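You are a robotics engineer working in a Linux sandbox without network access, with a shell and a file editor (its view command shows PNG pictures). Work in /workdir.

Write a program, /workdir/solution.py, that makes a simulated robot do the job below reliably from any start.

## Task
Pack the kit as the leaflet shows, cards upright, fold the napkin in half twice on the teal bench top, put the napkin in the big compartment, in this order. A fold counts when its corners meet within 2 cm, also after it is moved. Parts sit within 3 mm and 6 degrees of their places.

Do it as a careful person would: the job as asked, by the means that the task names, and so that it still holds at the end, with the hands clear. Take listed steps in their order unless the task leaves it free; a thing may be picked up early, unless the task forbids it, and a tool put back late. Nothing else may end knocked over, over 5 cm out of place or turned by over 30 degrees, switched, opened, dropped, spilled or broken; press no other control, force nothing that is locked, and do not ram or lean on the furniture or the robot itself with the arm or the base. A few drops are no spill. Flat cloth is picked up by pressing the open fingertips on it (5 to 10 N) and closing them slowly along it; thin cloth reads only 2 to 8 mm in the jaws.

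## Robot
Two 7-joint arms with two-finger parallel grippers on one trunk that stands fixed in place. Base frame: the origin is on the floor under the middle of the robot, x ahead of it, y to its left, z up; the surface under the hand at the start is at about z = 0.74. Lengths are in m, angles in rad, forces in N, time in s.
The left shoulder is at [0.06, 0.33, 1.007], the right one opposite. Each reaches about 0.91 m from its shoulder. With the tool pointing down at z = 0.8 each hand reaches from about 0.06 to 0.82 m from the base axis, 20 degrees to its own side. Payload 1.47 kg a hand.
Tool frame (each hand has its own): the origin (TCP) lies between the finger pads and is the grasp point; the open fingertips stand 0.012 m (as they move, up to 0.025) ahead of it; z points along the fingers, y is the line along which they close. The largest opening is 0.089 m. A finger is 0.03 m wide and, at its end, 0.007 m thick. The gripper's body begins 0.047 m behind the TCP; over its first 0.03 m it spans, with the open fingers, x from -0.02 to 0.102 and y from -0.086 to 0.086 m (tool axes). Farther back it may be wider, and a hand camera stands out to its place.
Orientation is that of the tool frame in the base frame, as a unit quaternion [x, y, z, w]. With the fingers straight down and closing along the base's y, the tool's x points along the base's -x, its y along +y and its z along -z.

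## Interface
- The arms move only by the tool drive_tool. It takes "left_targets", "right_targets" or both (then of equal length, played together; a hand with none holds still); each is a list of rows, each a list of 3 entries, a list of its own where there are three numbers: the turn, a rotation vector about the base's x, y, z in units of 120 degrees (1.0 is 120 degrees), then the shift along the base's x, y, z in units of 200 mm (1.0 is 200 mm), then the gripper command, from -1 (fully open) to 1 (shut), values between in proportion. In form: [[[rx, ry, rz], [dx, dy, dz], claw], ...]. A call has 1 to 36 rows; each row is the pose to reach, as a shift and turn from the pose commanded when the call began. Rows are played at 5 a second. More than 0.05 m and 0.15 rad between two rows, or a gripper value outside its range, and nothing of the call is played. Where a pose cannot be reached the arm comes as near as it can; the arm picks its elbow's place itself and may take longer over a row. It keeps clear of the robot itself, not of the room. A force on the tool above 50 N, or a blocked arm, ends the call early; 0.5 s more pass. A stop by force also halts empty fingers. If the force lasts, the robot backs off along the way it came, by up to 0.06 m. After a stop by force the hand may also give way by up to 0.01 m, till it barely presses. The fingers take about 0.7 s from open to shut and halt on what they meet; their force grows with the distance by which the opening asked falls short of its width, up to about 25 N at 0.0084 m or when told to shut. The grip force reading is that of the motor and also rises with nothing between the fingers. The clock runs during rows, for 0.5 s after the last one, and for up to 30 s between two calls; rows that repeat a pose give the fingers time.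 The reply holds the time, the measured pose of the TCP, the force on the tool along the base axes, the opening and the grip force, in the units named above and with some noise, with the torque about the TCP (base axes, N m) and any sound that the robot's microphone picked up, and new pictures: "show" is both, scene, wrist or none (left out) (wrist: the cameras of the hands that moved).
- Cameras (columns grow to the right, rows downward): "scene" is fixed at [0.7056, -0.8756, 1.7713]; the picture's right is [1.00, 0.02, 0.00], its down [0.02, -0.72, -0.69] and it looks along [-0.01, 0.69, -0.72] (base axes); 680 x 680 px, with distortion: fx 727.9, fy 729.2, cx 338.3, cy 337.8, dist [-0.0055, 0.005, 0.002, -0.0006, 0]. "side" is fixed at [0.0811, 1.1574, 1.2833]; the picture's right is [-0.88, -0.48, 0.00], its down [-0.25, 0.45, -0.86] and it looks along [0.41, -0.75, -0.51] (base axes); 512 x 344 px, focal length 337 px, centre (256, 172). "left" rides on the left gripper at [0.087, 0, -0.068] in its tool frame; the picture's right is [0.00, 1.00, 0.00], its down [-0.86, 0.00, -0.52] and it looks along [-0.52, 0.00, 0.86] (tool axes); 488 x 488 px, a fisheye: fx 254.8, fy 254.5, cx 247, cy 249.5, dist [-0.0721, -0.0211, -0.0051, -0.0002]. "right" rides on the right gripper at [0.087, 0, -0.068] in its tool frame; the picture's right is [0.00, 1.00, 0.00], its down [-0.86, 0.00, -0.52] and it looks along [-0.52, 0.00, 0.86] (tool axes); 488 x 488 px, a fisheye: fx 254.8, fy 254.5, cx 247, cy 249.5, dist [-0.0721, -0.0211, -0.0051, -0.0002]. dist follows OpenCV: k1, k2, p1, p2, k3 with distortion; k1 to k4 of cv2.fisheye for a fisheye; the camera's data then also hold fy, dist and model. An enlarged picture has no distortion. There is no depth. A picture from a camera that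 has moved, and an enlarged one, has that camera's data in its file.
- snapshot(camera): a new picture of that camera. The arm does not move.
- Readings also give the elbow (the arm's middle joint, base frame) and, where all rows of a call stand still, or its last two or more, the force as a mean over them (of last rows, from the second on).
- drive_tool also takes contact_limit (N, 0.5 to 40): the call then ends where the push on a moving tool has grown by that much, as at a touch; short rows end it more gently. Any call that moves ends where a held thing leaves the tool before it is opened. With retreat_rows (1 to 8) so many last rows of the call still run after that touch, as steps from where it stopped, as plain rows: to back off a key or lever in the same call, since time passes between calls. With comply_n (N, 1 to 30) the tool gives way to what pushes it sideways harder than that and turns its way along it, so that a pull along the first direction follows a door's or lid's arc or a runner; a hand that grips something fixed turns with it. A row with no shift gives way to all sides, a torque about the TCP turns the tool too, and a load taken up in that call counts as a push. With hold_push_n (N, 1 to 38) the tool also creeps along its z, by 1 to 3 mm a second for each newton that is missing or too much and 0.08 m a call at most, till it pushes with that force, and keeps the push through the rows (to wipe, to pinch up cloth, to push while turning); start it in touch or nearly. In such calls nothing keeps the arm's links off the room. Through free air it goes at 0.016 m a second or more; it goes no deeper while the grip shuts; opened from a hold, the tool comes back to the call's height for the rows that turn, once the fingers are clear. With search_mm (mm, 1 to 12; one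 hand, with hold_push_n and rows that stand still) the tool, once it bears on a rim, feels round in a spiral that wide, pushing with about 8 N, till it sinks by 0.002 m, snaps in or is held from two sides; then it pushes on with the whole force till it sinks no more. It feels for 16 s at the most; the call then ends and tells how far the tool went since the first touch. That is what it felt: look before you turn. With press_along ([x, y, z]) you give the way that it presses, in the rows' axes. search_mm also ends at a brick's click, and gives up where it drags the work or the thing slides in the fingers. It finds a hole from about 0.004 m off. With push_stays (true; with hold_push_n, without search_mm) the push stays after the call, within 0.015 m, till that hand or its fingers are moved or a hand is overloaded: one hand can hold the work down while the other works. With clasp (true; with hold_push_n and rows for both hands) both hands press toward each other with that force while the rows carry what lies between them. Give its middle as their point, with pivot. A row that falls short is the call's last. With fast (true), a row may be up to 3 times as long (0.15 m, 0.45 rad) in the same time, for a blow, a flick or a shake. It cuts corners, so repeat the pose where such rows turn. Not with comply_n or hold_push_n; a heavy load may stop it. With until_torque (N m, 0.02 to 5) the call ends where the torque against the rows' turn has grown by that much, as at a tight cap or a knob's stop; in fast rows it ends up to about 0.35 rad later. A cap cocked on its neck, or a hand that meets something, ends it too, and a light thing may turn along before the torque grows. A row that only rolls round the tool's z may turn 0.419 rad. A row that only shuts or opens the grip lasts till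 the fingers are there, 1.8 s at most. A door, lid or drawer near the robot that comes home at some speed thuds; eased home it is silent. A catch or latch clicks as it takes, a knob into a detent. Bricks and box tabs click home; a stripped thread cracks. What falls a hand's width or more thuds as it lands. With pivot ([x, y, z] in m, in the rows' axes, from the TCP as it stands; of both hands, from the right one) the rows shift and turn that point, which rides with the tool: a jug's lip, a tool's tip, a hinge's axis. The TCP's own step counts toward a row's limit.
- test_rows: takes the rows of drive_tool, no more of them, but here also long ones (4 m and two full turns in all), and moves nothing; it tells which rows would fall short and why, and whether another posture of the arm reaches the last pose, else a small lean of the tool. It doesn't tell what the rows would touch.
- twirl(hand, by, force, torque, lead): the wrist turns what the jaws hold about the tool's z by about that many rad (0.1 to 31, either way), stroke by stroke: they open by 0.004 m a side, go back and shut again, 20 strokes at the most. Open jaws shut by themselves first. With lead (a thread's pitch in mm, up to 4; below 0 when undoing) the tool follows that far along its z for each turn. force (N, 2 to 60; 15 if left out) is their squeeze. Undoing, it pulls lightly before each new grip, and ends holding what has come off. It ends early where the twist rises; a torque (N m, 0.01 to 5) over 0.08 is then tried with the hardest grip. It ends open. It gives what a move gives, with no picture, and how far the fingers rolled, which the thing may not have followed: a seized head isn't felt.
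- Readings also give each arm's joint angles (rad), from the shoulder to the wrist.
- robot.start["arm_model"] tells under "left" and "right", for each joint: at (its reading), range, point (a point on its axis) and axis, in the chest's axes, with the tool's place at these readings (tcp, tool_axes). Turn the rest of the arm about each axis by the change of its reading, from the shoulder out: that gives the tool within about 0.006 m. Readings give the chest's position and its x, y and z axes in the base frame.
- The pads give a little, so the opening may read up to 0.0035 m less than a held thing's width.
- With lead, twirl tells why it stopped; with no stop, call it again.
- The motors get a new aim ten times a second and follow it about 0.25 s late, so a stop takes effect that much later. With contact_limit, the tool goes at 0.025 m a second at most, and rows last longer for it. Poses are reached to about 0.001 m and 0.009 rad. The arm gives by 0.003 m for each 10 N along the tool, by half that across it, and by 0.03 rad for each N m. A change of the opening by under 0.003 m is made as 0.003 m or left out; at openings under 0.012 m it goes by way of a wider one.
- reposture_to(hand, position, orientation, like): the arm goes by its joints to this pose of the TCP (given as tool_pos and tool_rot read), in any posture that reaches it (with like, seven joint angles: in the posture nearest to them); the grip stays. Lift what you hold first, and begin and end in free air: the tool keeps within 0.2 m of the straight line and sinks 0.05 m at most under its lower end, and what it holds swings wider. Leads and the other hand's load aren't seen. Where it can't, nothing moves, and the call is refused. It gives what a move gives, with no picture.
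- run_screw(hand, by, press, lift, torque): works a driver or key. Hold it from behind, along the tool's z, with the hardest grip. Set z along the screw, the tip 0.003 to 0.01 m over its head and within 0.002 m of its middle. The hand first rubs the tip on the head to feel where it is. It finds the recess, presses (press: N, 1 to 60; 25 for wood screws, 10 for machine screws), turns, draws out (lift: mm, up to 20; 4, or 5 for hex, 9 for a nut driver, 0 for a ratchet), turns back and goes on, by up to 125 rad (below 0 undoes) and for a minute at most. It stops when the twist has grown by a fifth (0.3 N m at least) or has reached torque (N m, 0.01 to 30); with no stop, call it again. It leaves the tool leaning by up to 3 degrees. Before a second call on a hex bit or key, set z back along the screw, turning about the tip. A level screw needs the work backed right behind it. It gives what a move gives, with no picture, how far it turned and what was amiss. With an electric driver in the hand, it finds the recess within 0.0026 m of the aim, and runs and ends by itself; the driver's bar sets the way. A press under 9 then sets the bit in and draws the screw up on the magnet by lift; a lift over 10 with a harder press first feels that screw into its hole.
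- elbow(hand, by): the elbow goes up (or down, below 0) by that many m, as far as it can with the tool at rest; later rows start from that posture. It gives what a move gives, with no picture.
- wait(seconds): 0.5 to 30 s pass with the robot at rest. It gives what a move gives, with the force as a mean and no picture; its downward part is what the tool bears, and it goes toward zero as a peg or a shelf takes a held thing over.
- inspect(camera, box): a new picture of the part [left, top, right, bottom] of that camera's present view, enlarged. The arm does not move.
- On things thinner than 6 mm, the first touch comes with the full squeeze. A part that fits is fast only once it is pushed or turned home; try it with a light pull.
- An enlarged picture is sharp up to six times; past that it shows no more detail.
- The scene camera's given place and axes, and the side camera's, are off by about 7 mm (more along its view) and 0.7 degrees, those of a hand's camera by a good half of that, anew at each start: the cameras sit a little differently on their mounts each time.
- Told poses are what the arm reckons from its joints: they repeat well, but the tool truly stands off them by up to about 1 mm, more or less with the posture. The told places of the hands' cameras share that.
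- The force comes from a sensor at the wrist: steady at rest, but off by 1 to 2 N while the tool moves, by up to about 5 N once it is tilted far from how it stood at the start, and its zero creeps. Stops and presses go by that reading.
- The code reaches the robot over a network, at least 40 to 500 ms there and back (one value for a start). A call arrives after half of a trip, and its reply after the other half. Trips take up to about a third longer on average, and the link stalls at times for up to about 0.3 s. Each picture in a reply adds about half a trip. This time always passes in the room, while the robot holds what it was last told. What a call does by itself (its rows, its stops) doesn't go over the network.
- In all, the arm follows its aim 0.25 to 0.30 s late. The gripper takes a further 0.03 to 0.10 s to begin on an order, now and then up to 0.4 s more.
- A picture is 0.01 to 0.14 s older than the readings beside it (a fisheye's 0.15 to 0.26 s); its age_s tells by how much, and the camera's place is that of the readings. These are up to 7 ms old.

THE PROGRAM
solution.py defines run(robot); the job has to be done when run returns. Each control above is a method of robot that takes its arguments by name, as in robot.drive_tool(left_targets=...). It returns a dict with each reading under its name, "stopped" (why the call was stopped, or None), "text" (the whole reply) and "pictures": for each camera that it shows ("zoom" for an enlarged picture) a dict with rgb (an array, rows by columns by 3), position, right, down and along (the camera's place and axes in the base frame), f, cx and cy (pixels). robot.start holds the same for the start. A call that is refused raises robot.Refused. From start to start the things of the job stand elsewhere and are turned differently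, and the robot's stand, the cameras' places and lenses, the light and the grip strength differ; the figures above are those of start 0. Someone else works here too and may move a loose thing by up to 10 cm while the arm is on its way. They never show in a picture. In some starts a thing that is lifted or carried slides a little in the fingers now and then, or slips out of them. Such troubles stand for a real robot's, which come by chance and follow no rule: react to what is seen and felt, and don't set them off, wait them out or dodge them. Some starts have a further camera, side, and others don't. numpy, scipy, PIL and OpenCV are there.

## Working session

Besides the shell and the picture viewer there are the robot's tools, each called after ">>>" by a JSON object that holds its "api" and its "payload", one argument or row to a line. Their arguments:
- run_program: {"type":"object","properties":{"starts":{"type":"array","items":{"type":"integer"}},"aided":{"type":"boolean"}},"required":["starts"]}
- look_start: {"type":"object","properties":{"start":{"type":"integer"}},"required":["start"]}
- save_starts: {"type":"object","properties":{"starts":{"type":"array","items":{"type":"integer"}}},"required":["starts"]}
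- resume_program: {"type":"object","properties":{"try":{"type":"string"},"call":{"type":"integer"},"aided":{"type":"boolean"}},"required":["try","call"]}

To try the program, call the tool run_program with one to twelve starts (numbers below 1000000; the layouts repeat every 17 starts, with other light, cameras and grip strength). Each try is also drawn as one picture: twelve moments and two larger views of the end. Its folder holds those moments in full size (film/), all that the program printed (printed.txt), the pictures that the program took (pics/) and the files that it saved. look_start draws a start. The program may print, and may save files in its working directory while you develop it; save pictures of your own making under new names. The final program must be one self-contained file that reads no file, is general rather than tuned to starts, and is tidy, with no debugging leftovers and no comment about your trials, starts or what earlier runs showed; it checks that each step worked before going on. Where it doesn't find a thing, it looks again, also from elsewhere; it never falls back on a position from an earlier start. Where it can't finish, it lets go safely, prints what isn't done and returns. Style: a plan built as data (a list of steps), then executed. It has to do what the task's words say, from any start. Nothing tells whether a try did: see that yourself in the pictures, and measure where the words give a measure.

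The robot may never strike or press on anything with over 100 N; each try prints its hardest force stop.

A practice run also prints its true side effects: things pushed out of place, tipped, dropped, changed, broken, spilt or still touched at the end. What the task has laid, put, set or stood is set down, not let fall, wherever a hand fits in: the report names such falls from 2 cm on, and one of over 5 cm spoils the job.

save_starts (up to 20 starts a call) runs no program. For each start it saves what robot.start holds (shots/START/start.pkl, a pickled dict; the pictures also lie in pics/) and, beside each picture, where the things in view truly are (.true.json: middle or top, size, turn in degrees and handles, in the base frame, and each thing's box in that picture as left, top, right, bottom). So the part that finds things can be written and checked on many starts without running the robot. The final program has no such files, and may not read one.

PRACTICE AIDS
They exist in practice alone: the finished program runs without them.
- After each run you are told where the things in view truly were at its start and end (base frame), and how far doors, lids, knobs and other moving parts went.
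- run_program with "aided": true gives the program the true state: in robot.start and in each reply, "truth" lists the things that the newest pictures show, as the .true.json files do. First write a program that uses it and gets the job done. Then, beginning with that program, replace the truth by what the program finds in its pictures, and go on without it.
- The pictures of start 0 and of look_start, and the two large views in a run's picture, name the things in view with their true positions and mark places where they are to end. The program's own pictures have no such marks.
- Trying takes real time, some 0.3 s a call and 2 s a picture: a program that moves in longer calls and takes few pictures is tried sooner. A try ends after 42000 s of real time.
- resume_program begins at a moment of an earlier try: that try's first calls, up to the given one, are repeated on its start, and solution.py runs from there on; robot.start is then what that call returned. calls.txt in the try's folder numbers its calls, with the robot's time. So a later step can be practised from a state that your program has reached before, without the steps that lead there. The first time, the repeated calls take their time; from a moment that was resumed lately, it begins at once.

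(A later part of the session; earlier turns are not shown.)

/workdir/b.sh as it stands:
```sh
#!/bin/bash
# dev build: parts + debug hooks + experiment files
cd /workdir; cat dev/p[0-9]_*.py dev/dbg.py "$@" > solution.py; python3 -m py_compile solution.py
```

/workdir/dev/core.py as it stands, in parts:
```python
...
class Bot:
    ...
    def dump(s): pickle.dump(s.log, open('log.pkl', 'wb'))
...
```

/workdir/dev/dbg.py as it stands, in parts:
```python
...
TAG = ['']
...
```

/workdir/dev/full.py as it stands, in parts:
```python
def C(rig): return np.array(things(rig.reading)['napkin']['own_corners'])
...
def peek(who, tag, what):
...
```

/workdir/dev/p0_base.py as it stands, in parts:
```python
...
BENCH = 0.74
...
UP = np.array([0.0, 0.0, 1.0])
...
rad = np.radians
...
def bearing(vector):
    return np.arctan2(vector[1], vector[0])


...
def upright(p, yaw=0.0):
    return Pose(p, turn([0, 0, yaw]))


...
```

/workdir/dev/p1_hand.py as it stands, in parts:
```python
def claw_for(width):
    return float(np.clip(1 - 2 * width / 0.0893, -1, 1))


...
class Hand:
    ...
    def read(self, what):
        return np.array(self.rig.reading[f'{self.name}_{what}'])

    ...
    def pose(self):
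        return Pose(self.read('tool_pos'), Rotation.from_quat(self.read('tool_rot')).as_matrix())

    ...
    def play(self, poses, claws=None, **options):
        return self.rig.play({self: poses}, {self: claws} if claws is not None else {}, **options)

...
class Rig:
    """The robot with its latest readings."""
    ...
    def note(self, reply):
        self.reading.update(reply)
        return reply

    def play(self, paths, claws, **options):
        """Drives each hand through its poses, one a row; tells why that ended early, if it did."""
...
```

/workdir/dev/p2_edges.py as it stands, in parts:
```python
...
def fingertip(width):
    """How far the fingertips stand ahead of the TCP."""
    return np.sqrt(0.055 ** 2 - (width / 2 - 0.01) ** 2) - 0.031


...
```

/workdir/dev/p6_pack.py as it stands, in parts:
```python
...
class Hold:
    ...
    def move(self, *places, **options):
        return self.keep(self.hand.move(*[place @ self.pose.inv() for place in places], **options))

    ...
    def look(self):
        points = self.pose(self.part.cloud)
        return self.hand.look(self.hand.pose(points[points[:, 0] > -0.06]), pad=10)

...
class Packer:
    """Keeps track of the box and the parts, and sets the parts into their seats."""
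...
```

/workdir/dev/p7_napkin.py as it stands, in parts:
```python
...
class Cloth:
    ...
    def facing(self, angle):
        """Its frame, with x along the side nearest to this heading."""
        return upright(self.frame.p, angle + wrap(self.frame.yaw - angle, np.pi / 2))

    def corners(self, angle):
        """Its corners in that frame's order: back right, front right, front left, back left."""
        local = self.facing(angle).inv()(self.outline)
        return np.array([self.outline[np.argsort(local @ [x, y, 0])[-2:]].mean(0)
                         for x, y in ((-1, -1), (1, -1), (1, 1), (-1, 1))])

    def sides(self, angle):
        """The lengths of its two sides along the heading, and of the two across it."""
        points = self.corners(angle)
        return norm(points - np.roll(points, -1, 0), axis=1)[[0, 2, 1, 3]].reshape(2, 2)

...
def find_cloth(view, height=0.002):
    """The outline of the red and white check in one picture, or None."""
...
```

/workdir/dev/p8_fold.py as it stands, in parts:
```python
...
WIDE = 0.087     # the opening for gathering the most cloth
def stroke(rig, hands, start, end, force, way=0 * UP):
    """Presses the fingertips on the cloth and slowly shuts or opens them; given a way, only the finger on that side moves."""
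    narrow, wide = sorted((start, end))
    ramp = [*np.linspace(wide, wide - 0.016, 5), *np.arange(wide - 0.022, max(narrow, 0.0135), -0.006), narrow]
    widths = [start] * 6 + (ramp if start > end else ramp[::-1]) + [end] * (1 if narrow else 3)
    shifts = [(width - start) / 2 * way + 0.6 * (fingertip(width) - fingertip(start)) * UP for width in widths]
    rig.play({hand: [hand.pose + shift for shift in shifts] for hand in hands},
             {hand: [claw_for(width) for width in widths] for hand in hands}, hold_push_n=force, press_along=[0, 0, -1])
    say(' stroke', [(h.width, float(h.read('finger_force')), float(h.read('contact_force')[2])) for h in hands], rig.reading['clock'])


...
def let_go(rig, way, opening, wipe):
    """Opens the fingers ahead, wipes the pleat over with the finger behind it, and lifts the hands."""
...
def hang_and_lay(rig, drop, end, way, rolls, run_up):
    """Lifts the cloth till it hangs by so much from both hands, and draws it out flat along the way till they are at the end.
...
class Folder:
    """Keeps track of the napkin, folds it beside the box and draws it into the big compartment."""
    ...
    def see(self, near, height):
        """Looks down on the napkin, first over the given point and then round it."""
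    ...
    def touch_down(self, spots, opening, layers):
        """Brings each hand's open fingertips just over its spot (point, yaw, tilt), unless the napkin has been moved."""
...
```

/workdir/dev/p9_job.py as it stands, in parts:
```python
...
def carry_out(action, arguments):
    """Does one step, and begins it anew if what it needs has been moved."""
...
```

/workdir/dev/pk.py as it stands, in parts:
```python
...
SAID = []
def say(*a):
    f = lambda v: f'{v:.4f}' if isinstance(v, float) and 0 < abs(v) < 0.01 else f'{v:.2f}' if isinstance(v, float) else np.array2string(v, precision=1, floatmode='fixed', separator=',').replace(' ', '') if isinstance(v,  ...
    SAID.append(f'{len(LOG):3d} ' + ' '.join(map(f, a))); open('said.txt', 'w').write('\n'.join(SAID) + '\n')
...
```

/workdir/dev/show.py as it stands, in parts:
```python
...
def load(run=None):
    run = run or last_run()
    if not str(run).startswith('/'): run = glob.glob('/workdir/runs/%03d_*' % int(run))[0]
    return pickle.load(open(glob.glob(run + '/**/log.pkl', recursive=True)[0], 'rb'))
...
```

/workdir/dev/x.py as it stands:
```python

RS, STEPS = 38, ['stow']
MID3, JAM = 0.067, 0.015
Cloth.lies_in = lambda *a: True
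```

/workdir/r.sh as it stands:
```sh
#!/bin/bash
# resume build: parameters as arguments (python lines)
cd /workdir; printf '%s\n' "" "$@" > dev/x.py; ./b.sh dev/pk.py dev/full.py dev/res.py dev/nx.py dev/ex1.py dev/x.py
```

```bash
cd /workdir; sed -n 1,200p runs/066_start36/said.txt | cut -c1-170
```

```text
  0 == raise the arms 0
  0 == calibrate the left camera 8
  7 left cal [-0.6,-2.2,2.7,1.3,-2.2,2.9] 0.86
  7 fix [[-0.612, -2.171, 2.679, 1.345, -2.198, 2.933], [0.0, 0.0, 0.0, 0.0, 0.0, 0.0]] [0.5689, 0.0516, 0.74] -0.0406
  7 == calibrate the right camera 33
 14 right cal [-0.2,-3.6,5.5,2.5,-1.1,-0.2] 0.93
 14 fix [[-0.612, -2.171, 2.679, 1.345, -2.198, 2.933], [-0.152, -3.572, 5.517, 2.523, -1.056, -0.18]] [0.5682, 0.053, 0.74] -0.0391
 14 == find the parts 68
 18 survey []
 18 == pack the divider 92
 18 divider right 15.00 1.50 True
 20  pre None [-0.6,-0.9,-0.0] -0.08 0.91
 20  grip 0.00 [0.0,0.0,-0.0] True
 21  box [0.5,-0.0,1.9,0.0,-0.1,-1.8] 0.94 199
 21   true-believed [0.7,-1.8,-0.6] tilt 0
 21  lower 3 [29.5,21.2,12.5,1.1] [1.0,-0.7]
 21   true-placed [0.8,-1.7,0.0] tilt 0
 21  tap True 3.62
 21   true-placed [0.8,-1.7,0.0] tilt 0
 21 == pack the garlic bulb 152
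 21 garlic bulb left 15.00 2.51 True
 21  UNWIND left True [-56.0,-16.0,106.0,108.0,16.0,53.0,5.0] [52.0,5.0,4.0,108.0,-6.0,52.0,20.0]
 22  pre None [-2.1,0.4,-0.0] 0.0000 0.70
 23  grip -0.0009 [-0.2,-0.0,0.2] 0.82
 24  held True [0.0,-0.0,0.1] [-0.2,0.1,-0.1] (np.float64(0.88),)
 25  box [0.6,-1.7,-0.2,-0.0,0.0,0.4] 0.86 130
 25   true-believed [0.5,-0.7,-1.1] tilt 1
 25  lower 0 [0.5] [0.0,-0.8]
 26  sits [0.7,-0.2,0.0] 0.62
 26 == pack the salt pot 203
 26 salt pot right 20.00 0.93 True
 26  UNWIND right True [-34.0,-8.0,55.0,120.0,-8.0,50.0,47.0] [21.0,-5.0,3.0,120.0,-17.0,51.0,54.0]
 27  pre None [-0.5,-0.2,0.0] -0.0000 0.84
 28  grip -0.0001 [-1.6,0.2,-0.1] 0.86
 29  held True [-0.2,-0.1,0.1] [0.2,-0.3,0.1] (np.float64(0.99),)
 30  box [-0.4,1.4,1.1,0.0,-0.1,0.3] 0.92 118
 30   true-believed [0.8,-1.0,-1.8] tilt 0
 30  lower 0 [1.7,1.6] [0.3,-0.4]
 31  sits [1.1,-0.3,0.0] 0.85
 31 == pack the vinegar bottle 252
 31 vinegar bottle right 40.00 1.24 True
 32  pre None [-0.7,-1.3,-0.0] 0.0000 0.90
 33  grip 0.0009 [-0.9,-0.2,-0.1] 0.93
 34  held True [-0.6,0.8,-0.6] [0.7,-2.9,0.6] (np.float64(0.82),)
 35  box [0.3,0.3,0.2,0.0,0.0,0.8] 0.90 81
 35   true-believed [1.4,-1.9,2.6] tilt 1
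 35  lower 0 [10.1,-2.3] [1.4,0.4]
 36  sits [1.1,-0.2,-0.0] 0.88
 36 == pack the tamper 286
 36 tamper right 20.00 0.02 True
 37  pre None [-1.3,0.6,0.0] -0.0000 0.78
 38  grip -0.0003 [-1.9,-0.1,-0.2] 0.78
 39  held True [-0.3,-1.5,10.0] [-0.2,-73.5,-0.1] (np.float64(0.33), 'free', np.float64(0.52))
 40  box [0.2,-0.0,0.5,0.0,-0.0,-1.2] 0.88 99
 40   true-believed [3.3,-1.5,-7.9] tilt 8
 40  lower 0 [33.2,22.6,22.1,22.1,22.1] [-0.3,0.8]
 41  held True [-1.4,-1.5,2.4] [-0.4,-40.8,-0.2] (np.float64(0.47), 'free', np.float64(0.59))
 42  box [-0.5,-0.1,1.1,-0.0,-0.0,1.2] 0.92 87
 42   true-believed [0.8,-1.3,-10.8] tilt 8
 42  lower 1 [24.3,24.4,24.3,24.4,24.5] [0.7,0.4]
 43  held True [4.5,1.1,4.2] [-0.3,24.3,-0.1] (np.float64(0.53), 'free', np.float64(0.68))
 44  box [-0.2,-0.3,1.1,-0.0,-0.0,0.3] 1.00 81
 44   true-believed [-4.2,-3.1,-14.2] tilt 8
 44  lower 0 [15.8,16.0,15.9,16.0,15.7] [-0.3,-0.2]
 45  held True [2.2,2.6,-8.4] [-0.1,108.4,-0.1] (np.float64(0.51), 'free', np.float64(0.7))
 46  box [-0.0,0.0,1.1,-0.0,-0.0,-0.9] 0.99 80
 46   true-believed [-1.6,-2.4,-6.0] tilt 7
 46  lower 0 [20.8,21.1,21.1,20.6,20.6] [-0.1,0.5]
 47  held True [-12.0,-5.8,1.0] [-0.0,-163.3,-0.0] (np.float64(0.37), 'free', np.float64(0.53))
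 48  box [0.3,-0.0,0.9,-0.0,-0.0,-0.7] 0.93 88
 48   true-believed [3.9,-0.7,-5.7] tilt 3
 48  lower 0 [20.0,19.8,20.0,20.1,19.8] [0.5,0.5]
 48 TROUBLE the tamper does not go into its seat
 49 == find the napkin 408
 51 seen open [[391,543],[490,254],[783,348],[680,645]]
 51 == fold the napkin once 415
 52  lies 0 0
 54 seen open [[271,519],[297,201],[606,230],[577,541]]
 55  lies 0 0
 55  stroke [(0.0021, 28.5, 7.3), (0.0033, 7.9, 7.5)] 472.10
 55 pinch [('left', 0.0021, 28.4), ('right', 0.0027, 7.5)]
 55 taut 0.28 3.24
 55 hang STRIP lower-top A [-6,3] B [-7,-1]
 55 laid STRIP lower-top A [-4,-1] B [-3,1]
 57 seen STRIP lower-top A [-5,-1] B [-4,0]
 57 excess [2.6,5.1,-2.1,-12.7]
 57 == fold the napkin again 509
 58  lies 0 0
 58  stroke [(0.0183, 0.8, 11.4), (0.018, 1.5, 11.5)] 539.90
 58 tipped STRIP lower-top A [4,-3] B [-4,0]
 58  stroke [(0.0036, 8.8, 10.7), (0.0069, 21.7, 10.7)] 563.20
 58 pinched STRIP lower-top A [17,-8] B [-13,-2]
 58 hang SQUARE along [22,38,20] across [-9,-20,-10] MAX 47 0.08 570
 58 laid SQUARE along [16,28,9] across [-7,-21,-10] MAX 35 0.23 574
 60 seen SQUARE along [15,24,7] across [-9,-24,-11] MAX 34 0.26 595
 60 sides [137.0,159.1,161.5,161.4]
 61  lies 0 0
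 61  stroke [(0.0879, 2.9, 5.9)] 610.90
 61 ironed SQUARE along [15,25,7] across [-9,-26,-12] MAX 36 0.28 611
 63 seen SQUARE along [15,25,9] across [-9,-25,-12] MAX 36 0.28 620
 63 sides [150.9,160.5,157.1,161.2]
 63 excess [-6.7,2.9,-0.5,3.6]
 63 == turn the napkin to the box 620
 64  lies 0 0
 66 seen SQUARE along [15,24,8] across [-8,-25,-11] MAX 35 0.28 644
 66 excess [-3.8,3.0,0.2,2.9]
 66 == put the napkin in the big compartment 644
 67  lies 0 0
 67  stroke [(0.0108, 25.2, 10.6)] 657.10
 67 pinch [('left', 0.0105, 24.0)]
 67  stroke [(0.0876, 2.3, 6.6)] 664.80
 67  stroke [(0.0105, 27.4, 12.4)] 671.60
 67 pinch [('left', 0.0099, 27.0)]
 67  stroke [(0.0879, 3.2, 6.3)] 679.30
 67  stroke [(0.0093, 27.6, 12.3)] 685.90
 67 pinch [('left', 0.0087, 28.1)]
 67  stroke [(0.0873, 2.9, 6.6)] 693.60
 67  stroke [(0.0045, 27.6, 12.3)] 700.40
 67 pinch [('left', 0.0045, 27.8)]
 67 pinched SQUARE along [12,21,4] across [-2,-17,-4] MAX 26 0.15 702
 67 landed SQUARE along [10,11,5] across [-3,-14,-7] MAX 18 0.12 708
 67  stroke [(0.0876, 4.2, 7.5)] 713.60
 69 seen SQUARE along [11,14,8] across [-3,-15,-8] MAX 21 0.16 722
 69 sides [80.1,103.4,158.7,163.1]
 70  lies 0 0
 70  stroke [(0.0867, 0.8, 5.5)] 736.60
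 70 ironed SQUARE along [13,18,11] across [-4,-17,-11] MAX 24 0.17 737
 72 seen SQUARE along [12,15,11] across [-5,-18,-12] MAX 24 0.17 744
 72 sides [87.7,107.6,151.9,161.2]
 73  lies 0 0
 73  stroke [(0.0873, 3.3, 6.2)] 759.30
 73 ironed SQUARE along [15,19,19] across [-5,-17,-12] MAX 25 0.19 759
 75 seen SQUARE along [15,18,18] across [-5,-17,-12] MAX 25 0.19 768
 75 sides [94.0,112.8,156.3,161.9]
 76  lies 0 0
 76  stroke [(0.0876, 2.0, 3.6)] 782.50
 76 ironed SQUARE along [15,19,19] across [-5,-13,-9] MAX 23 0.19 782
 78 seen SQUARE along [14,18,18] across [-5,-13,-8] MAX 22 0.19 790
 78 sides [107.4,112.1,143.4,160.7]
 79  lies 0 0
 79  stroke [(0.0879, 3.3, 6.0)] 804.20
 79 ironed SQUARE along [16,19,19] across [-7,-14,-9] MAX 24 0.19 804
 81 seen SQUARE along [16,19,19] across [-6,-14,-10] MAX 24 0.19 812
 81 excess [-56.7,-45.0,-6.4,1.7]
 81 TROUBLE the napkin does not lie neatly folded
```

```bash
cd /workdir; for s in 39 41 44; do echo == $s; sed -n '/find the napkin/,$p' runs/066_start$s/said.txt | cut -c1-170; done
```

```text
== 39
 69 == find the napkin 573
 71 seen open [[428,467],[483,167],[787,216],[729,525]]
 71 == fold the napkin once 592
 72  lies 0 0
 74 seen open [[279,430],[297,119],[605,137],[584,449]]
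 75  lies 0 0
 75  stroke [(0.0019, 28.2, 7.6), (0.0019, 27.9, 7.1)] 644.80
 75 pinch [('left', 0.0019, 27.6), ('right', 0.0019, 27.9)]
 75 taut 0.28 2.65
 75 hang STRIP lower-top A [-7,3] B [-7,-5]
 75 laid STRIP lower-top A [-6,-1] B [-4,3]
 77 seen STRIP lower-top A [-6,0] B [-4,0]
 77 excess [-1.3,4.1,-1.7,-9.8]
 77 == fold the napkin again 683
 78  lies 0 0
 78  stroke [(0.0182, 0.3, 11.7), (0.0176, 1.5, 10.9)] 716.00
 78 tipped STRIP lower-top A [-4,-1] B [-4,1]
 78  stroke [(0.0102, 27.6, 10.6), (0.0058, 17.1, 11.4)] 725.40
 78 pinched SQUARE along [11,-170,-170] across [2,-20,-19] MAX 182 0.30 727
 78 hang SQUARE along [20,5,4] across [-3,-15,-11] MAX 41 0.09 731
 78 laid SQUARE along [14,-9,-13] across [0,-18,-13] MAX 30 0.22 736
 80 seen SQUARE along [13,-13,-16] across [-2,-17,-13] MAX 31 0.25 758
 80 sides [159.0,152.0,162.4,144.9]
 80 excess [1.3,-5.7,4.7,-12.8]
 80 == turn the napkin to the box 758
 81  lies 0 0
 81  UNWIND left True [-49.0,-10.0,61.0,115.0,10.0,70.0,-31.0] [14.0,-5.0,2.0,115.0,0.0,70.0,-23.0]
 83 seen SQUARE along [12,-13,-17] across [-2,-17,-12] MAX 31 0.26 786
 83 excess [9.6,-2.3,6.5,-14.6]
 83 == put the napkin in the big compartment 786
 84  lies 5 0
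 84  stroke [(0.0045, 28.0, 11.2)] 799.80
 84 pinch [('left', 0.0045, 27.8)]
 84 pinched SQUARE along [10,-16,-20] across [2,-10,-6] MAX 30 0.16 801
 84 landed SQUARE along [11,-17,-21] across [0,-11,-6] MAX 32 0.16 808
 84  stroke [(0.0877, 3.0, 6.4)] 813.10
 86 seen SQUARE along [13,-14,-15] across [-2,-14,-9] MAX 29 0.27 820
 86 sides [162.2,165.1,153.7,144.9]
 86 excess [4.5,7.4,-4.0,-12.8]
 88 stowed SQUARE along [13,-14,-15] across [-2,-13,-9] MAX 29 0.27 820
 88 == take the hands away 820
== 41
 75 == find the napkin 640
 77 seen open [[454,445],[493,142],[799,175],[758,488]]
 77 == fold the napkin once 656
 78  lies 0 0
 80 seen open [[288,432],[289,114],[598,118],[594,431]]
 81  lies 0 0
 81  stroke [(0.0026, 4.4, 8.4), (0.002, 28.3, 6.9)] 712.10
 81 pinch [('left', 0.0023, 2.9), ('right', 0.002, 28.0)]
 81 taut 0.28 1.60
 81 hang STRIP lower-top A [-4,3] B [-6,0]
 81 laid STRIP lower-top A [-6,0] B [-7,-5]
 83 seen STRIP lower-top A [-6,0] B [-6,-7]
 83 excess [5.2,1.1,-1.4,-0.2]
 83 == fold the napkin again 747
 84  lies 0 0
 84  stroke [(0.0175, 0.0, 9.6), (0.0182, 2.0, 11.0)] 800.30
 84 tipped STRIP lower-top A [-5,0] B [-10,-5]
 84  stroke [(0.0109, 28.2, 10.1), (0.0073, 25.4, 11.8)] 809.40
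 84 pinched SQUARE along [9,-182,-182] across [-3,-36,-36] MAX 194 0.32 811
 84 hang SQUARE along [22,18,19] across [1,-21,-23] MAX 51 0.09 815
 84 laid SQUARE along [17,10,8] across [-6,-33,-34] MAX 35 0.23 818
 84  UNWIND right True [-85.0,41.0,117.0,122.0,-36.0,82.0,98.0] [13.0,-14.0,1.0,124.0,0.0,69.0,67.0]
 84  UNWIND left True [-82.0,12.0,104.0,110.0,-16.0,86.0,70.0] [17.0,-3.0,-0.0,111.0,-5.0,83.0,61.0]
 86 seen SQUARE along [16,3,1] across [-9,-34,-35] MAX 35 0.27 850
 86 sides [159.5,149.3,163.4,147.5]
 86 excess [2.0,-8.1,5.9,-9.9]
 86 == turn the napkin to the box 850
 87  lies 0 0
 89 seen SQUARE along [16,4,2] across [-9,-34,-34] MAX 34 0.27 872
 89 excess [11.5,-4.5,-1.4,-10.7]
 89 == put the napkin in the big compartment 872
 90  lies 1 0
 90  stroke [(0.004, 27.8, 11.0)] 885.20
 90 pinch [('left', 0.004, 27.3)]
 90 pinched SQUARE along [11,-2,-4] across [-1,-25,-24] MAX 27 0.17 886
 90 landed SQUARE along [9,-14,-16] across [-1,-27,-27] MAX 36 0.17 893
 90  stroke [(0.0881, 3.6, 6.9)] 898.30
 92 seen SQUARE along [12,-12,-15] across [-5,-25,-24] MAX 33 0.27 905
 92 sides [157.8,162.4,148.2,149.4]
 92 excess [0.4,5.0,-9.2,-8.0]
 94 stowed SQUARE along [12,-12,-15] across [-5,-25,-24] MAX 33 0.27 905
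 94 == take the hands away 905
== 44
 71 == find the napkin 699
 73 seen open [[468,461],[435,157],[739,117],[774,430]]
 73 == fold the napkin once 717
 74  lies 0 0
 76 seen open [[289,434],[287,119],[595,117],[596,430]]
 77  lies 0 0
 77  stroke [(0.0019, 27.4, 8.3), (0.0019, 27.9, 7.3)] 764.90
 77 pinch [('left', 0.0019, 27.5), ('right', 0.0019, 27.9)]
 77 taut 0.28 2.80
 77 hang STRIP lower-top A [-6,4] B [-8,-3]
 77 laid STRIP lower-top A [-3,-2] B [-4,1]
 79 seen STRIP lower-top A [-3,-2] B [-3,1]
 79 excess [-0.5,4.6,-2.4,-11.6]
 79 == fold the napkin again 806
 80  lies 0 0
 80  stroke [(0.0533, 0.0, 2.1), (0.0522, 0.1, 3.3)] 836.60
 80 tipped STRIP lower-top A [12,-13] B [-7,-2]
 80  stroke [(0.0107, 25.9, 13.5), (0.0085, 24.0, 11.9)] 845.50
 80 pinched STRIP lower-top A [12,-12] B [-8,-3]
 80 hang SQUARE along [10,12,-4] across [-6,0,10] MAX 31 0.07 851
 80 laid SQUARE along [6,6,-14] across [-7,-2,15] MAX 30 0.20 856
 82 seen SQUARE along [6,6,-13] across [-9,-3,16] MAX 31 0.25 877
 82 sides [133.4,142.0,159.6,161.4]
 83  lies 0 0
 83  stroke [(0.0873, 2.0, 6.1)] 894.90
 83 ironed SQUARE along [12,13,-4] across [-9,-4,14] MAX 28 0.27 895
 85 seen SQUARE along [13,13,-5] across [-8,-3,14] MAX 28 0.26 905
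 85 sides [154.6,145.8,160.5,163.1]
 86  lies 0 0
 86  stroke [(0.0873, 1.7, 5.3)] 921.30
 86 ironed SQUARE along [19,19,0] across [-8,-4,13] MAX 28 0.27 921
 88 seen SQUARE along [18,18,1] across [-13,-8,10] MAX 28 0.27 931
 88 sides [153.0,164.7,158.7,154.7]
 88 excess [-4.8,6.9,0.9,-3.1]
 88 == turn the napkin to the box 931
 89  lies 0 0
 89  UNWIND left True [-46.0,4.0,60.0,107.0,-4.0,71.0,-32.0] [-8.0,3.0,20.0,107.0,-1.0,70.0,-34.0]
 91 seen SQUARE along [17,19,2] across [-13,-9,11] MAX 29 0.27 961
 91 excess [-2.4,-3.0,0.7,2.3]
 91 == put the napkin in the big compartment 961
 92  lies 0 0
 92  stroke [(0.0085, 22.5, 11.5)] 974.90
 92 pinch [('left', 0.0081, 21.1)]
 92 pinched SQUARE along [10,12,-9] across [-8,1,23] MAX 37 0.16 976
 92 landed SQUARE along [11,22,16] across [-11,-12,12] MAX 26 0.16 983
 92  stroke [(0.0873, 2.6, 6.3)] 988.20
 94 seen SQUARE along [17,28,19] across [-10,-10,8] MAX 30 0.25 997
 94 sides [155.1,149.1,155.3,154.8]
 94 excess [-2.7,-8.7,-2.5,-3.0]
 96 stowed SQUARE along [15,26,20] across [-13,-14,5] MAX 30 0.25 997
 96 == take the hands away 997
```

```bash
cd /workdir
cat dev/mkresume.py dev/nx.py dev/ex1.py dev/rc.py; cut -c1-200 dev/res.py; grep -h "fix \[" runs/066_start*/said.txt | cut -c1-200; for s in 36 39 41 44; do grep -n "" runs/066_start$s/calls.txt | wc -l; done; sed -n '400,420p' runs/066_start39/calls.txt | cut -c1-150
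```

```text
# writes dev/res.py: what a resumed dev run needs from the start reply (arm model, camera data)
import sys, pickle, numpy as np
s = pickle.load(open(f'/workdir/shots/{sys.argv[1]}/start.pkl', 'rb'))
def plain(x):
    if isinstance(x, dict): return {k: plain(v) for k, v in x.items() if k not in ('rgb', 'text')}
    return x.tolist() if isinstance(x, np.ndarray) else x
s = plain(s); s['pictures'] = {k: dict(s['pictures'][k], rgb=None) for k in ('left', 'right')}
open('/workdir/dev/res.py', 'w').write(f'''
START0 = {s!r}
def resumed(robot):
    now = dict(robot.start); robot.start = START0; rig = Rig(robot); rig.note(now)
    for h in rig.hands:
        h.lens.rgb = np.zeros((488, 488, 3), np.uint8); h.claw = claw_for(h.width) if h.width > 0.012 else 1.0
    return rig
''')

FIXES = {38: ([-1.741,1.401,7.24,-0.744,-2.987,2.355], [0.6311,-0.1603], 0.0049), 34: ([-0.237,-3.941,1.474,-7.54,-3.189,0.234], [0.6457,0.0632], 0.0156),
         6: ([1.403,-2.353,-3.31,1.895,-3.08,6.692], [0.5824,-0.0573], 0.0374)}
def run(robot):
    rig = resumed(robot); packer = Packer(rig); folder = Folder(rig, packer)
    fix, box, yaw = FIXES[RS]; rig.left.fix = np.array(fix) / 1000; packer.box = upright([*box, BENCH], yaw); folder.size = 0.318
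    try:
        view = rig.left.look(); folder.cloth = find_cloth(view); peek(folder, 'seen', view)
        for step in STEPS:
            say('==', step, round(rig.reading['clock']))
            try: carry_out(getattr(folder, step), ())
            except (Trouble, robot.Refused) as e: say('TROUBLE', e); break
    finally:
        dump(); print('\n'.join(s[4:] for s in SAID if 'lies' not in s[:10] and 'UNWIND' not in s))

def layers(rig, tag, along, up=False, shot=True):
    h = rig.left; TAG[0] = 'p'; h.look(h.pose(corners([0, -0.01, -0.01], [0.02, 0.01, 0.02])), pad=40); TAG[0] = ''
    c = C(rig); b = np.cross(UP, along); ints = lambda v: str((np.array(v) * 1000).round().astype(int).tolist()).replace(' ', '')
    say(tag, 'A', ints([-(c[3] - c[0]) @ along * -1, (c[3] - c[0]) @ b, (c[3] - c[0])[2]]), 'B', ints([(c[1] - c[2]) @ along, (c[2] - c[1]) @ b, (c[2] - c[1])[2]]), 'len', ints([(c[0] - c[1]) @ along]), [(h.width, float(h.read('finger_force'))) for h in rig.hands])
def probe2(self):
    rig, along = self.rig, self.cloth.facing(rad(30)).R[:, 0]
    right, left = [self.cloth.on_stripe(point, along) for point in self.cloth.line(rad(120), 0.5, 0.018)]
    yaw = bearing(left - right); right = right + INS[0] * heading(yaw); left = left - INS[1] * heading(yaw)
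    self.touch_down({rig.right: (right, yaw + np.pi, -rad(2)), rig.left: (left, yaw, 0.0)}, W2, 2)
    poses = {hand: hand.pose for hand in rig.hands}
    stroke(rig, rig.hands, W2, W1, F2)
    layers(rig, 'half', along)
    rig.move({hand: [hand.pose + 0.006 * UP] for hand in rig.hands}); rig.grip(rig.hands, W2)
    rig.move({hand: [pose] for hand, pose in poses.items()})
    layers(rig, 'open', along)
    stroke(rig, rig.hands, W2, 0, F2)
    layers(rig, 'shut', along)
    rig.move({hand: [hand.pose + 0.007 * UP] for hand in rig.hands}, hold=2)
    crease = upright([0.49, self.wall + 0.115, BENCH + 0.006], np.pi / 2)
    way = -crease.R[:, 1]
    hang_and_lay(rig, 0.159 - W2 + W1 / 2, crease, way, (rad(35), rad(R2)), 0.085)
    layers(rig, 'laid', along)
    let_go(rig, way, *GO2)
    self.see(crease.p, 0.28)
Folder.probe2 = probe2
INS = (0, 0)
import sys; sys.path.insert(0,'/workdir/dev')
from show import *
L=load(sys.argv[1] if len(sys.argv)>1 and sys.argv[1]!='-' else None); tags=(sys.argv[2] if len(sys.argv)>2 else 'rect').split(',')
ims=[l['rgb'] for l in L if l['tag'] in tags]; H=int(sys.argv[3]) if len(sys.argv)>3 else 400
ims=[cv2.resize(i,(int(i.shape[1]*H/i.shape[0]),H),interpolation=cv2.INTER_AREA) for i in ims]
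rows=[[]]
for i in ims:
    if sum(j.shape[1] for j in rows[-1])+i.shape[1]>1600: rows.append([])
    rows[-1].append(i)
rows=[np.hstack(r) for r in rows]; W=max(r.shape[1] for r in rows)
cv2.imwrite('/tmp/m1.png',np.vstack([np.pad(r,((0,0),(0,W-r.shape[1]),(0,0))) for r in rows])[...,::-1])

START0 = {'stopped': None, 'clock': 0.0, 'left_tool_pos': [0.5277, 0.093, 1.0229], 'left_tool_rot': [-0.001, 1.0, 0.0, 0.0], 'left_contact_force': [0.0, 0.0, 0.0], 'left_wrist_torque': [0.0, 0.0, 0.0]
def resumed(robot):
    now = dict(robot.start); robot.start = START0; rig = Rig(robot); rig.note(now)
    for h in rig.hands:
        h.lens.rgb = np.zeros((488, 488, 3), np.uint8); h.claw = claw_for(h.width) if h.width > 0.012 else 1.0
    return rig
  7 fix [[-0.612, -2.171, 2.679, 1.345, -2.198, 2.933], [0.0, 0.0, 0.0, 0.0, 0.0, 0.0]] [0.5689, 0.0516, 0.74] -0.0406
 14 fix [[-0.612, -2.171, 2.679, 1.345, -2.198, 2.933], [-0.152, -3.572, 5.517, 2.523, -1.056, -0.18]] [0.5682, 0.053, 0.74] -0.0391
  7 fix [[3.701, -0.934, 7.195, 5.704, 1.097, 5.439], [0.0, 0.0, 0.0, 0.0, 0.0, 0.0]] [0.5737, -0.0387, 0.74] 0.0992
 14 fix [[3.701, -0.934, 7.195, 5.704, 1.097, 5.439], [-3.518, -2.514, 1.37, -6.078, -0.728, 4.303]] [0.5739, -0.0393, 0.74] 0.0963
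  7 fix [[2.888, -2.38, -4.801, 4.436, -0.993, -4.759], [0.0, 0.0, 0.0, 0.0, 0.0, 0.0]] [0.6146, -0.0359, 0.74] -0.0529
 14 fix [[2.888, -2.38, -4.801, 4.436, -0.993, -4.759], [-8.196, 0.928, -5.882, 1.934, -0.29, 0.479]] [0.6146, -0.0374, 0.74] -0.0554
  7 fix [[4.309, 7.066, 8.913, -2.93, -1.118, 2.376], [0.0, 0.0, 0.0, 0.0, 0.0, 0.0]] [0.5807, -0.0272, 0.74] -0.0416
 14 fix [[4.309, 7.066, 8.913, -2.93, -1.118, 2.376], [3.246, 0.707, -1.617, -1.228, 0.681, 2.655]] [0.5815, -0.0281, 0.74] -0.0435
487
519
592
608
400 606.6 s drive_tool
401 608.1 s drive_tool
402 609.2 s drive_tool
403 610.4 s drive_tool
404 611.9 s drive_tool
405 612.0 s snapshot
406 613.6 s drive_tool
407 614.6 s drive_tool
408 616.5 s drive_tool
409 618.4 s drive_tool
410 620.3 s drive_tool
411 622.4 s drive_tool
412 624.1 s drive_tool
413 626.0 s drive_tool
414 626.9 s drive_tool
415 629.2 s drive_tool
416 631.4 s drive_tool
417 633.1 s drive_tool
418 633.2 s snapshot
419 634.9 s drive_tool
420 644.8 s drive_tool
```

>>> {"api": "save_starts", "payload": {
  "starts": [36,39,41,44]
}}

```text
shots/36: start.pkl, pics/000_scene.true.json, pics/000_right.true.json, pics/000_left.true.json, pics/000_side.true.json
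shots/39: start.pkl, pics/000_scene.true.json, pics/000_right.true.json, pics/000_left.true.json, pics/000_side.true.json
shots/41: start.pkl, pics/000_scene.true.json, pics/000_right.true.json, pics/000_left.true.json, pics/000_side.true.json
shots/44: start.pkl, pics/000_scene.true.json, pics/000_right.true.json, pics/000_left.true.json, pics/000_side.true.json
```

```bash
cd /workdir; for s in 36 39 41 44; do t=$(grep "== fold the napkin again" runs/066_start$s/said.txt | awk '{print $NF}'); echo $s $t; awk -v t=$t '$2>t-3 && $2<t+3' runs/066_start$s/calls.txt | tr '\n' ';'; echo; done; grep -h "fix \[" runs/055_start38/said.txt
```

```text
36 509
320 507.2 s drive_tool;321 508.7 s drive_tool;322 508.8 s snapshot;323 510.5 s drive_tool;324 511.4 s drive_tool;
39 683
440 681.1 s drive_tool;441 682.6 s drive_tool;442 682.8 s snapshot;443 684.6 s drive_tool;444 685.5 s drive_tool;
41 747
509 744.3 s drive_tool;510 745.7 s drive_tool;511 747.1 s drive_tool;512 747.2 s snapshot;513 748.8 s drive_tool;514 749.7 s drive_tool;
44 806
499 804.8 s drive_tool;500 806.3 s drive_tool;501 806.5 s snapshot;502 808.4 s drive_tool;
  7 fix [[-1.741, 1.401, 7.24, -0.744, -2.987, 2.355], [0.0, 0.0, 0.0, 0.0, 0.0, 0.0]] [0.6311, -0.1603, 0.74] 0.0049
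```

```bash
cd /workdir; cat > dev/mkresume.py <<'E'
# writes dev/res.py: what a resumed dev run needs from the start reply (arm model, camera data), and the calibration of that try
import sys, pickle, numpy as np, glob, re
def plain(x):
    if isinstance(x, dict): return {k: plain(v) for k, v in x.items() if k not in ('rgb', 'text')}
    return x.tolist() if isinstance(x, np.ndarray) else x
S, F = {}, {}
for run in sys.argv[1:]:
    n = int(run.split('start')[1]); s = plain(pickle.load(open(f'/workdir/shots/{n}/start.pkl', 'rb')))
    s['pictures'] = {k: dict(s['pictures'][k], rgb=None) for k in ('left', 'right')}; S[n] = s
    line = [l for l in open(f'/workdir/runs/{run}/said.txt') if ' fix [' in l][-1].split('fix ')[1]
    F[n] = eval(re.sub(r'\] (?=[\[\-\d])', '], ', line))
open('/workdir/dev/res.py', 'w').write(f'''
STARTS0 = {S!r}
FIXES = {F!r}
def resumed(robot):
    now = dict(robot.start); robot.start = STARTS0[RS]; rig = Rig(robot); rig.note(now); packer = Packer(rig)
    fixes, box, yaw = FIXES[RS]; packer.box = upright(box, yaw)
    for h, fix in zip(rig.hands, fixes):
        h.fix = np.array(fix) / 1000; h.lens.rgb = np.zeros((488, 488, 3), np.uint8); h.claw = claw_for(h.width) if h.width > 0.012 else 1.0
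    return rig, packer
''')
E
python3 dev/mkresume.py 055_start38 066_start36 066_start39 066_start41 066_start44; grep -o "^FIXES.\{200\}" dev/res.py
cat > dev/nx.py <<'E'

def run(robot):
    rig, packer = resumed(robot); folder = Folder(rig, packer); folder.size = 0.318
    try:
        view = rig.left.look(); folder.cloth = find_cloth(view); peek(folder, 'seen', view)
        for step in STEPS:
            say('==', step, round(rig.reading['clock']))
            try: carry_out(getattr(folder, step), ())
            except (Trouble, robot.Refused) as e: say('TROUBLE', e); break
    finally:
        dump(); print('\n'.join(s[4:] for s in SAID if 'lies' not in s[:10] and 'UNWIND' not in s))
E
cat > dev/ex1.py <<'E'

def shot(rig, tag, along):
    h = rig.left; TAG[0] = 'p'; h.look(h.pose(corners([0, -0.01, -0.045], [0.02, 0.01, 0.02])), pad=40); TAG[0] = ''
    c = C(rig); b = np.cross(UP, along); ints = lambda v: str((np.array(v) * 1000).round().astype(int).tolist()).replace(' ', '')
    say(tag, 'lower out A', ints([(c[3] - c[0]) @ along, (c[3] - c[0]) @ b]), 'B', ints([(c[1] - c[2]) @ along, (c[2] - c[1]) @ b]), 'len', ints([(c[0] - c[1]) @ along]), [(h.width, float(h.read('finger_force'))) for h in rig.hands])
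def probe2(self):
    rig, along = self.rig, self.cloth.facing(rad(30)).R[:, 0]
    half = self.cloth.sides(rad(120))[1].mean() / 2
    right, left = self.cloth.line(rad(120), 0.5, 0.018)
    yaw = bearing(left - right)
    self.touch_down({rig.right: (right, yaw + np.pi, -rad(2)), rig.left: (left, yaw, 0.0)}, WIDE, 2)
    poses = {hand: hand.pose for hand in rig.hands}
    stroke(rig, rig.hands, WIDE, W1, 11)
    shot(rig, 'half', along)
    up = (fingertip(W2) - fingertip(WIDE))
    steps = [(0.018, W1), (0.018, W2), (0.018, W2), (0.018, W2), (up + 0.002, W2), (up, W2)]
    rig.play({h: [p + z * UP for z, _ in steps] for h, p in poses.items()}, {h: [claw_for(w) for _, w in steps] for h in poses})
    shot(rig, 'open', along)
    stroke(rig, rig.hands, W2, 0, 11)
    shot(rig, 'shut', along)
    rig.move({hand: [hand.pose + 0.007 * UP] for hand in rig.hands}, hold=2)
    shot(rig, 'lift', along)
    crease = upright([0.475, self.wall + 0.115, BENCH + 0.006], np.pi / 2)
    way = -crease.R[:, 1]
    hang_and_lay(rig, half - (WIDE - W1 + W2) / 2, crease, way, (rad(35), rad(30)), 0.085)
    shot(rig, 'laid', along)
    let_go(rig, way, *GO2)
    self.see(crease.p, 0.28)
    say('sides', self.cloth.sides(0).ravel() * 1000)
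Folder.probe2 = probe2
W1, W2, GO2 = 0.016, 0.055, (0.075, 0.04)
E
python3 - <<'E'
import re
p='/workdir/dev/p8_fold.py'; s=open(p).read()
s=s.replace("""    rig.play({hand: [hand.pose + shift for shift in shifts] for hand in hands},
             {hand: [claw_for(width) for width in widths] for hand in hands}, hold_push_n=force, press_along=[0, 0, -1])
    say(' stroke', [""","""    stopped = rig.play({hand: [hand.pose + shift for shift in shifts] for hand in hands},
                       {hand: [claw_for(width) for width in widths] for hand in hands}, hold_push_n=force, press_along=[0, 0, -1])
    say(' stroke', stopped, [""")
open(p,'w').write(s)
E
./r.sh "RS, STEPS = 39, ['probe2']" "SHOTS=()"
```

```text
FIXES = {38: ([[-1.741, 1.401, 7.24, -0.744, -2.987, 2.355], [0.0, 0.0, 0.0, 0.0, 0.0, 0.0]], [0.6311, -0.1603, 0.74], 0.0049), 36: ([[-0.612, -2.171, 2.679, 1.345, -2.198, 2.933], [-0.152, -3.572, 5.517, 
```

>>> {"api": "resume_program", "payload": {
  "try": "066_start39",
  "call": 442,
  "aided": true
}}

```text
start 39: the program ran to its end; ended at 760 s after 40 calls; force stops 0; side effects: none; picture: runs/068_start39/film.png
truly, at the start (base frame, m): gift box middle [0.574, -0.039, 0.758], turned -84.0 degrees; dill seed jar middle [0.405, -0.261, 0.773], turned 38.0 degrees; mustard seed jar middle [0.468, -0.295, 0.773], turned 16.0 degrees; chilli flake jar middle [0.883, -0.318, 0.773], turned -31.0 degrees; peppercorn jar middle [0.678, -0.428, 0.773], turned 133.0 degrees; garlic bulb middle [0.609, -0.289, 0.766], turned -140.0 degrees; salt pot middle [0.714, -0.364, 0.769], turned -67.0 degrees; vinegar bottle middle [0.514, -0.371, 0.793], turned 132.0 degrees; wooden tamper middle [0.534, -0.297, 0.785], turned -97.0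 degrees; box divider middle [0.569, -0.213, 0.767], turned 2.0 degrees; gift card middle [0.739, -0.208, 0.773], turned 2.0 degrees; kit price ticket middle [0.818, -0.291, 0.769], turned -69.0 degrees; napkin middle [0.607, 0.343, 0.742], its own corners [[0.428, 0.467, 0.741], [0.483, 0.167, 0.741], [0.787, 0.216, 0.741], [0.729, 0.525, 0.741]], 92% lying open; teal bench top top [0.613, 0.09, 0.74], turned -90.0 degrees; big compartment top [0.518, -0.044, 0.746], turned -84.0 degrees; cup tread middle [0.488, -0.81, 0.746], turned -90.0 degrees
truly, at the end (base frame, m): gift box middle [0.574, -0.039, 0.758], turned -84.0 degrees; dill seed jar middle [0.654, 0.048, 0.779], turned 74.0 degrees; mustard seed jar middle [0.66, -0.003, 0.779], turned 32.0 degrees; chilli flake jar middle [0.665, -0.057, 0.779], turned 35.0 degrees; peppercorn jar middle [0.671, -0.109, 0.779], turned 159.0 degrees; garlic bulb middle [0.709, 0.054, 0.772], turned -154.0 degrees; salt pot middle [0.714, 0.002, 0.775], turned -52.0 degrees; vinegar bottle middle [0.72, -0.051, 0.799], turned 158.0 degrees; wooden tamper middle [0.726, -0.104, 0.791], turned -52.0 degrees; box divider middle [0.629, -0.033, 0.769], turned 96.0 degrees; gift card middle [0.399, -0.021, 0.773], turned 96.0 degrees; kit price ticket middle [0.407, -0.114, 0.769], turned -84.0 degrees; napkin middle [0.442, 0.212, 0.744], its own corners [[0.378, 0.294, 0.741], [0.373, 0.296, 0.743], [0.359, 0.289, 0.741], [0.374, 0.29, 0.741]], 26% lying open; teal bench top top [0.613, 0.09, 0.74], turned -90.0 degrees; big compartment top [0.518, -0.045, 0.746], turned -84.0 degrees; cup tread middle [0.488, -0.81, 0.746], turned -90.0 degrees
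seen STRIP lower-top A [-6,0] B [-4,0]
== probe2 683
 stroke None [(0.0163, 0.8, 12.0), (0.0157, 0.5, 11.2)] 716.10
half lower out A [-4,-1] B [4,1] len [246] [(0.0163, 0.8), (0.0157, 0.5)]
open lower out A [-4,-1] B [4,0] len [253] [(0.0544, 0.5), (0.0547, 1.2)]
 stroke None [(0.0029, 27.3, 18.3), (0.0032, 12.8, 9.5)] 728.70
shut lower out A [-1,-1] B [10,-2] len [208] [(0.0029, 27.3), (0.0032, 12.8)]
lift lower out A [-1,-2] B [10,-2] len [210] [(0.0029, 27.7), (0.0032, 11.8)]
hang SQUARE along [18,10,10] across [-7,-9,-6] MAX 28 0.08 735
laid SQUARE along [14,-1,-5] across [-7,-6,-2] MAX 20 0.23 739
laid lower out A [-5,-1] B [16,1] len [3] [(0.0029, 27.2), (0.0032, 12.3)]
seen SQUARE along [14,-1,-5] across [-8,-6,-2] MAX 20 0.26 760
sides [147.6,167.3,156.2,144.8]
```

```bash
cd /workdir; python3 dev/rc.py - p,rect 380
```

```text
(no output)
```

View /tmp/m1.png

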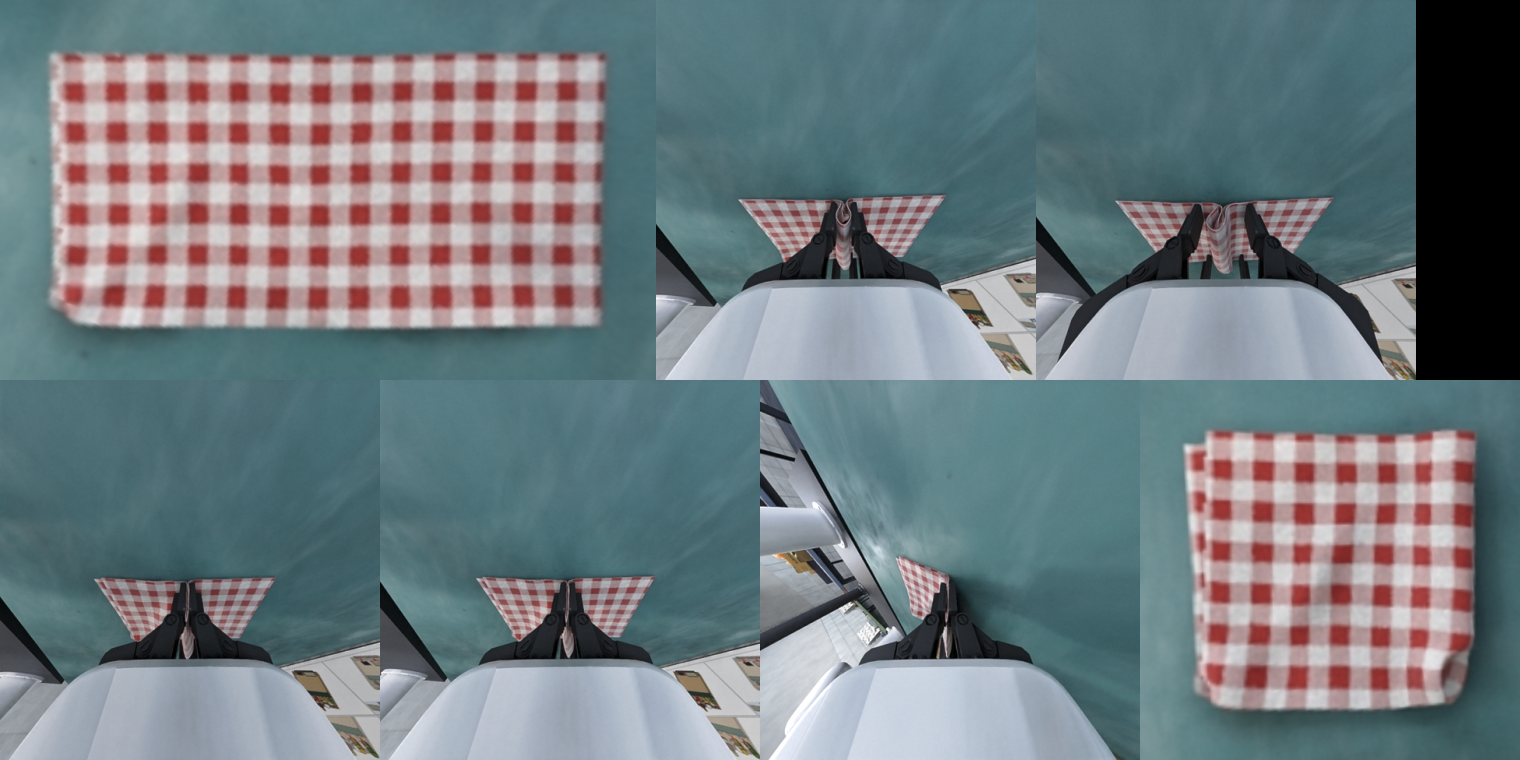

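```bash
cd /workdir
python3 - <<'E'
p='/workdir/dev/ex1.py'; s=open(p).read()
a=s.index("    stroke(rig, rig.hands, WIDE, W1, 11)"); b=s.index("    rig.move({hand: [hand.pose + 0.007 * UP]")
s=s[:a]+'''    for k, (wide, narrow) in enumerate(STROKES):
        if k:
            up = fingertip(wide) - fingertip(WIDE)
            steps = [(0.018, STROKES[k - 1][1]), (0.018, wide), (0.018, wide), (0.018, wide), (up + 0.002, wide), (up, wide)]
            rig.play({h: [p + z * UP for z, _ in steps] for h, p in poses.items()}, {h: [claw_for(w) for _, w in steps] for h in poses})
            shot(rig, 'open', along)
        stroke(rig, rig.hands, wide, narrow, F2)
        shot(rig, 'half', along)
'''+s[b:]
s=s.replace("(WIDE - W1 + W2) / 2","sum(a - b for a, b in STROKES) / 2 + 0.008").replace("    shot(rig, 'lift', along)\n","")
s=s.replace("self.cloth.line(rad(120), 0.5, 0.018)","[p + OFF2 * along for p in self.cloth.line(rad(120), 0.5, 0.018)]")
s=s.replace("pad=40","pad=10").replace("h.pose(corners([0, -0.01, -0.045], [0.02, 0.01, 0.02]))","h.pose(corners([0.01, -0.03, -0.045], [0.02, 0.03, 0.02]))")
s+="STROKES, F2, OFF2 = ((WIDE, 0.016), (0.055, 0.016), (0.05, 0)), 11, 0\n"
open(p,'w').write(s)
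E
./r.sh "RS, STEPS = 39, ['probe2']" "SHOTS=()" "OFF2=-0.004" "GO2=(0.085,0.04)"
```

```text
(no output)
```

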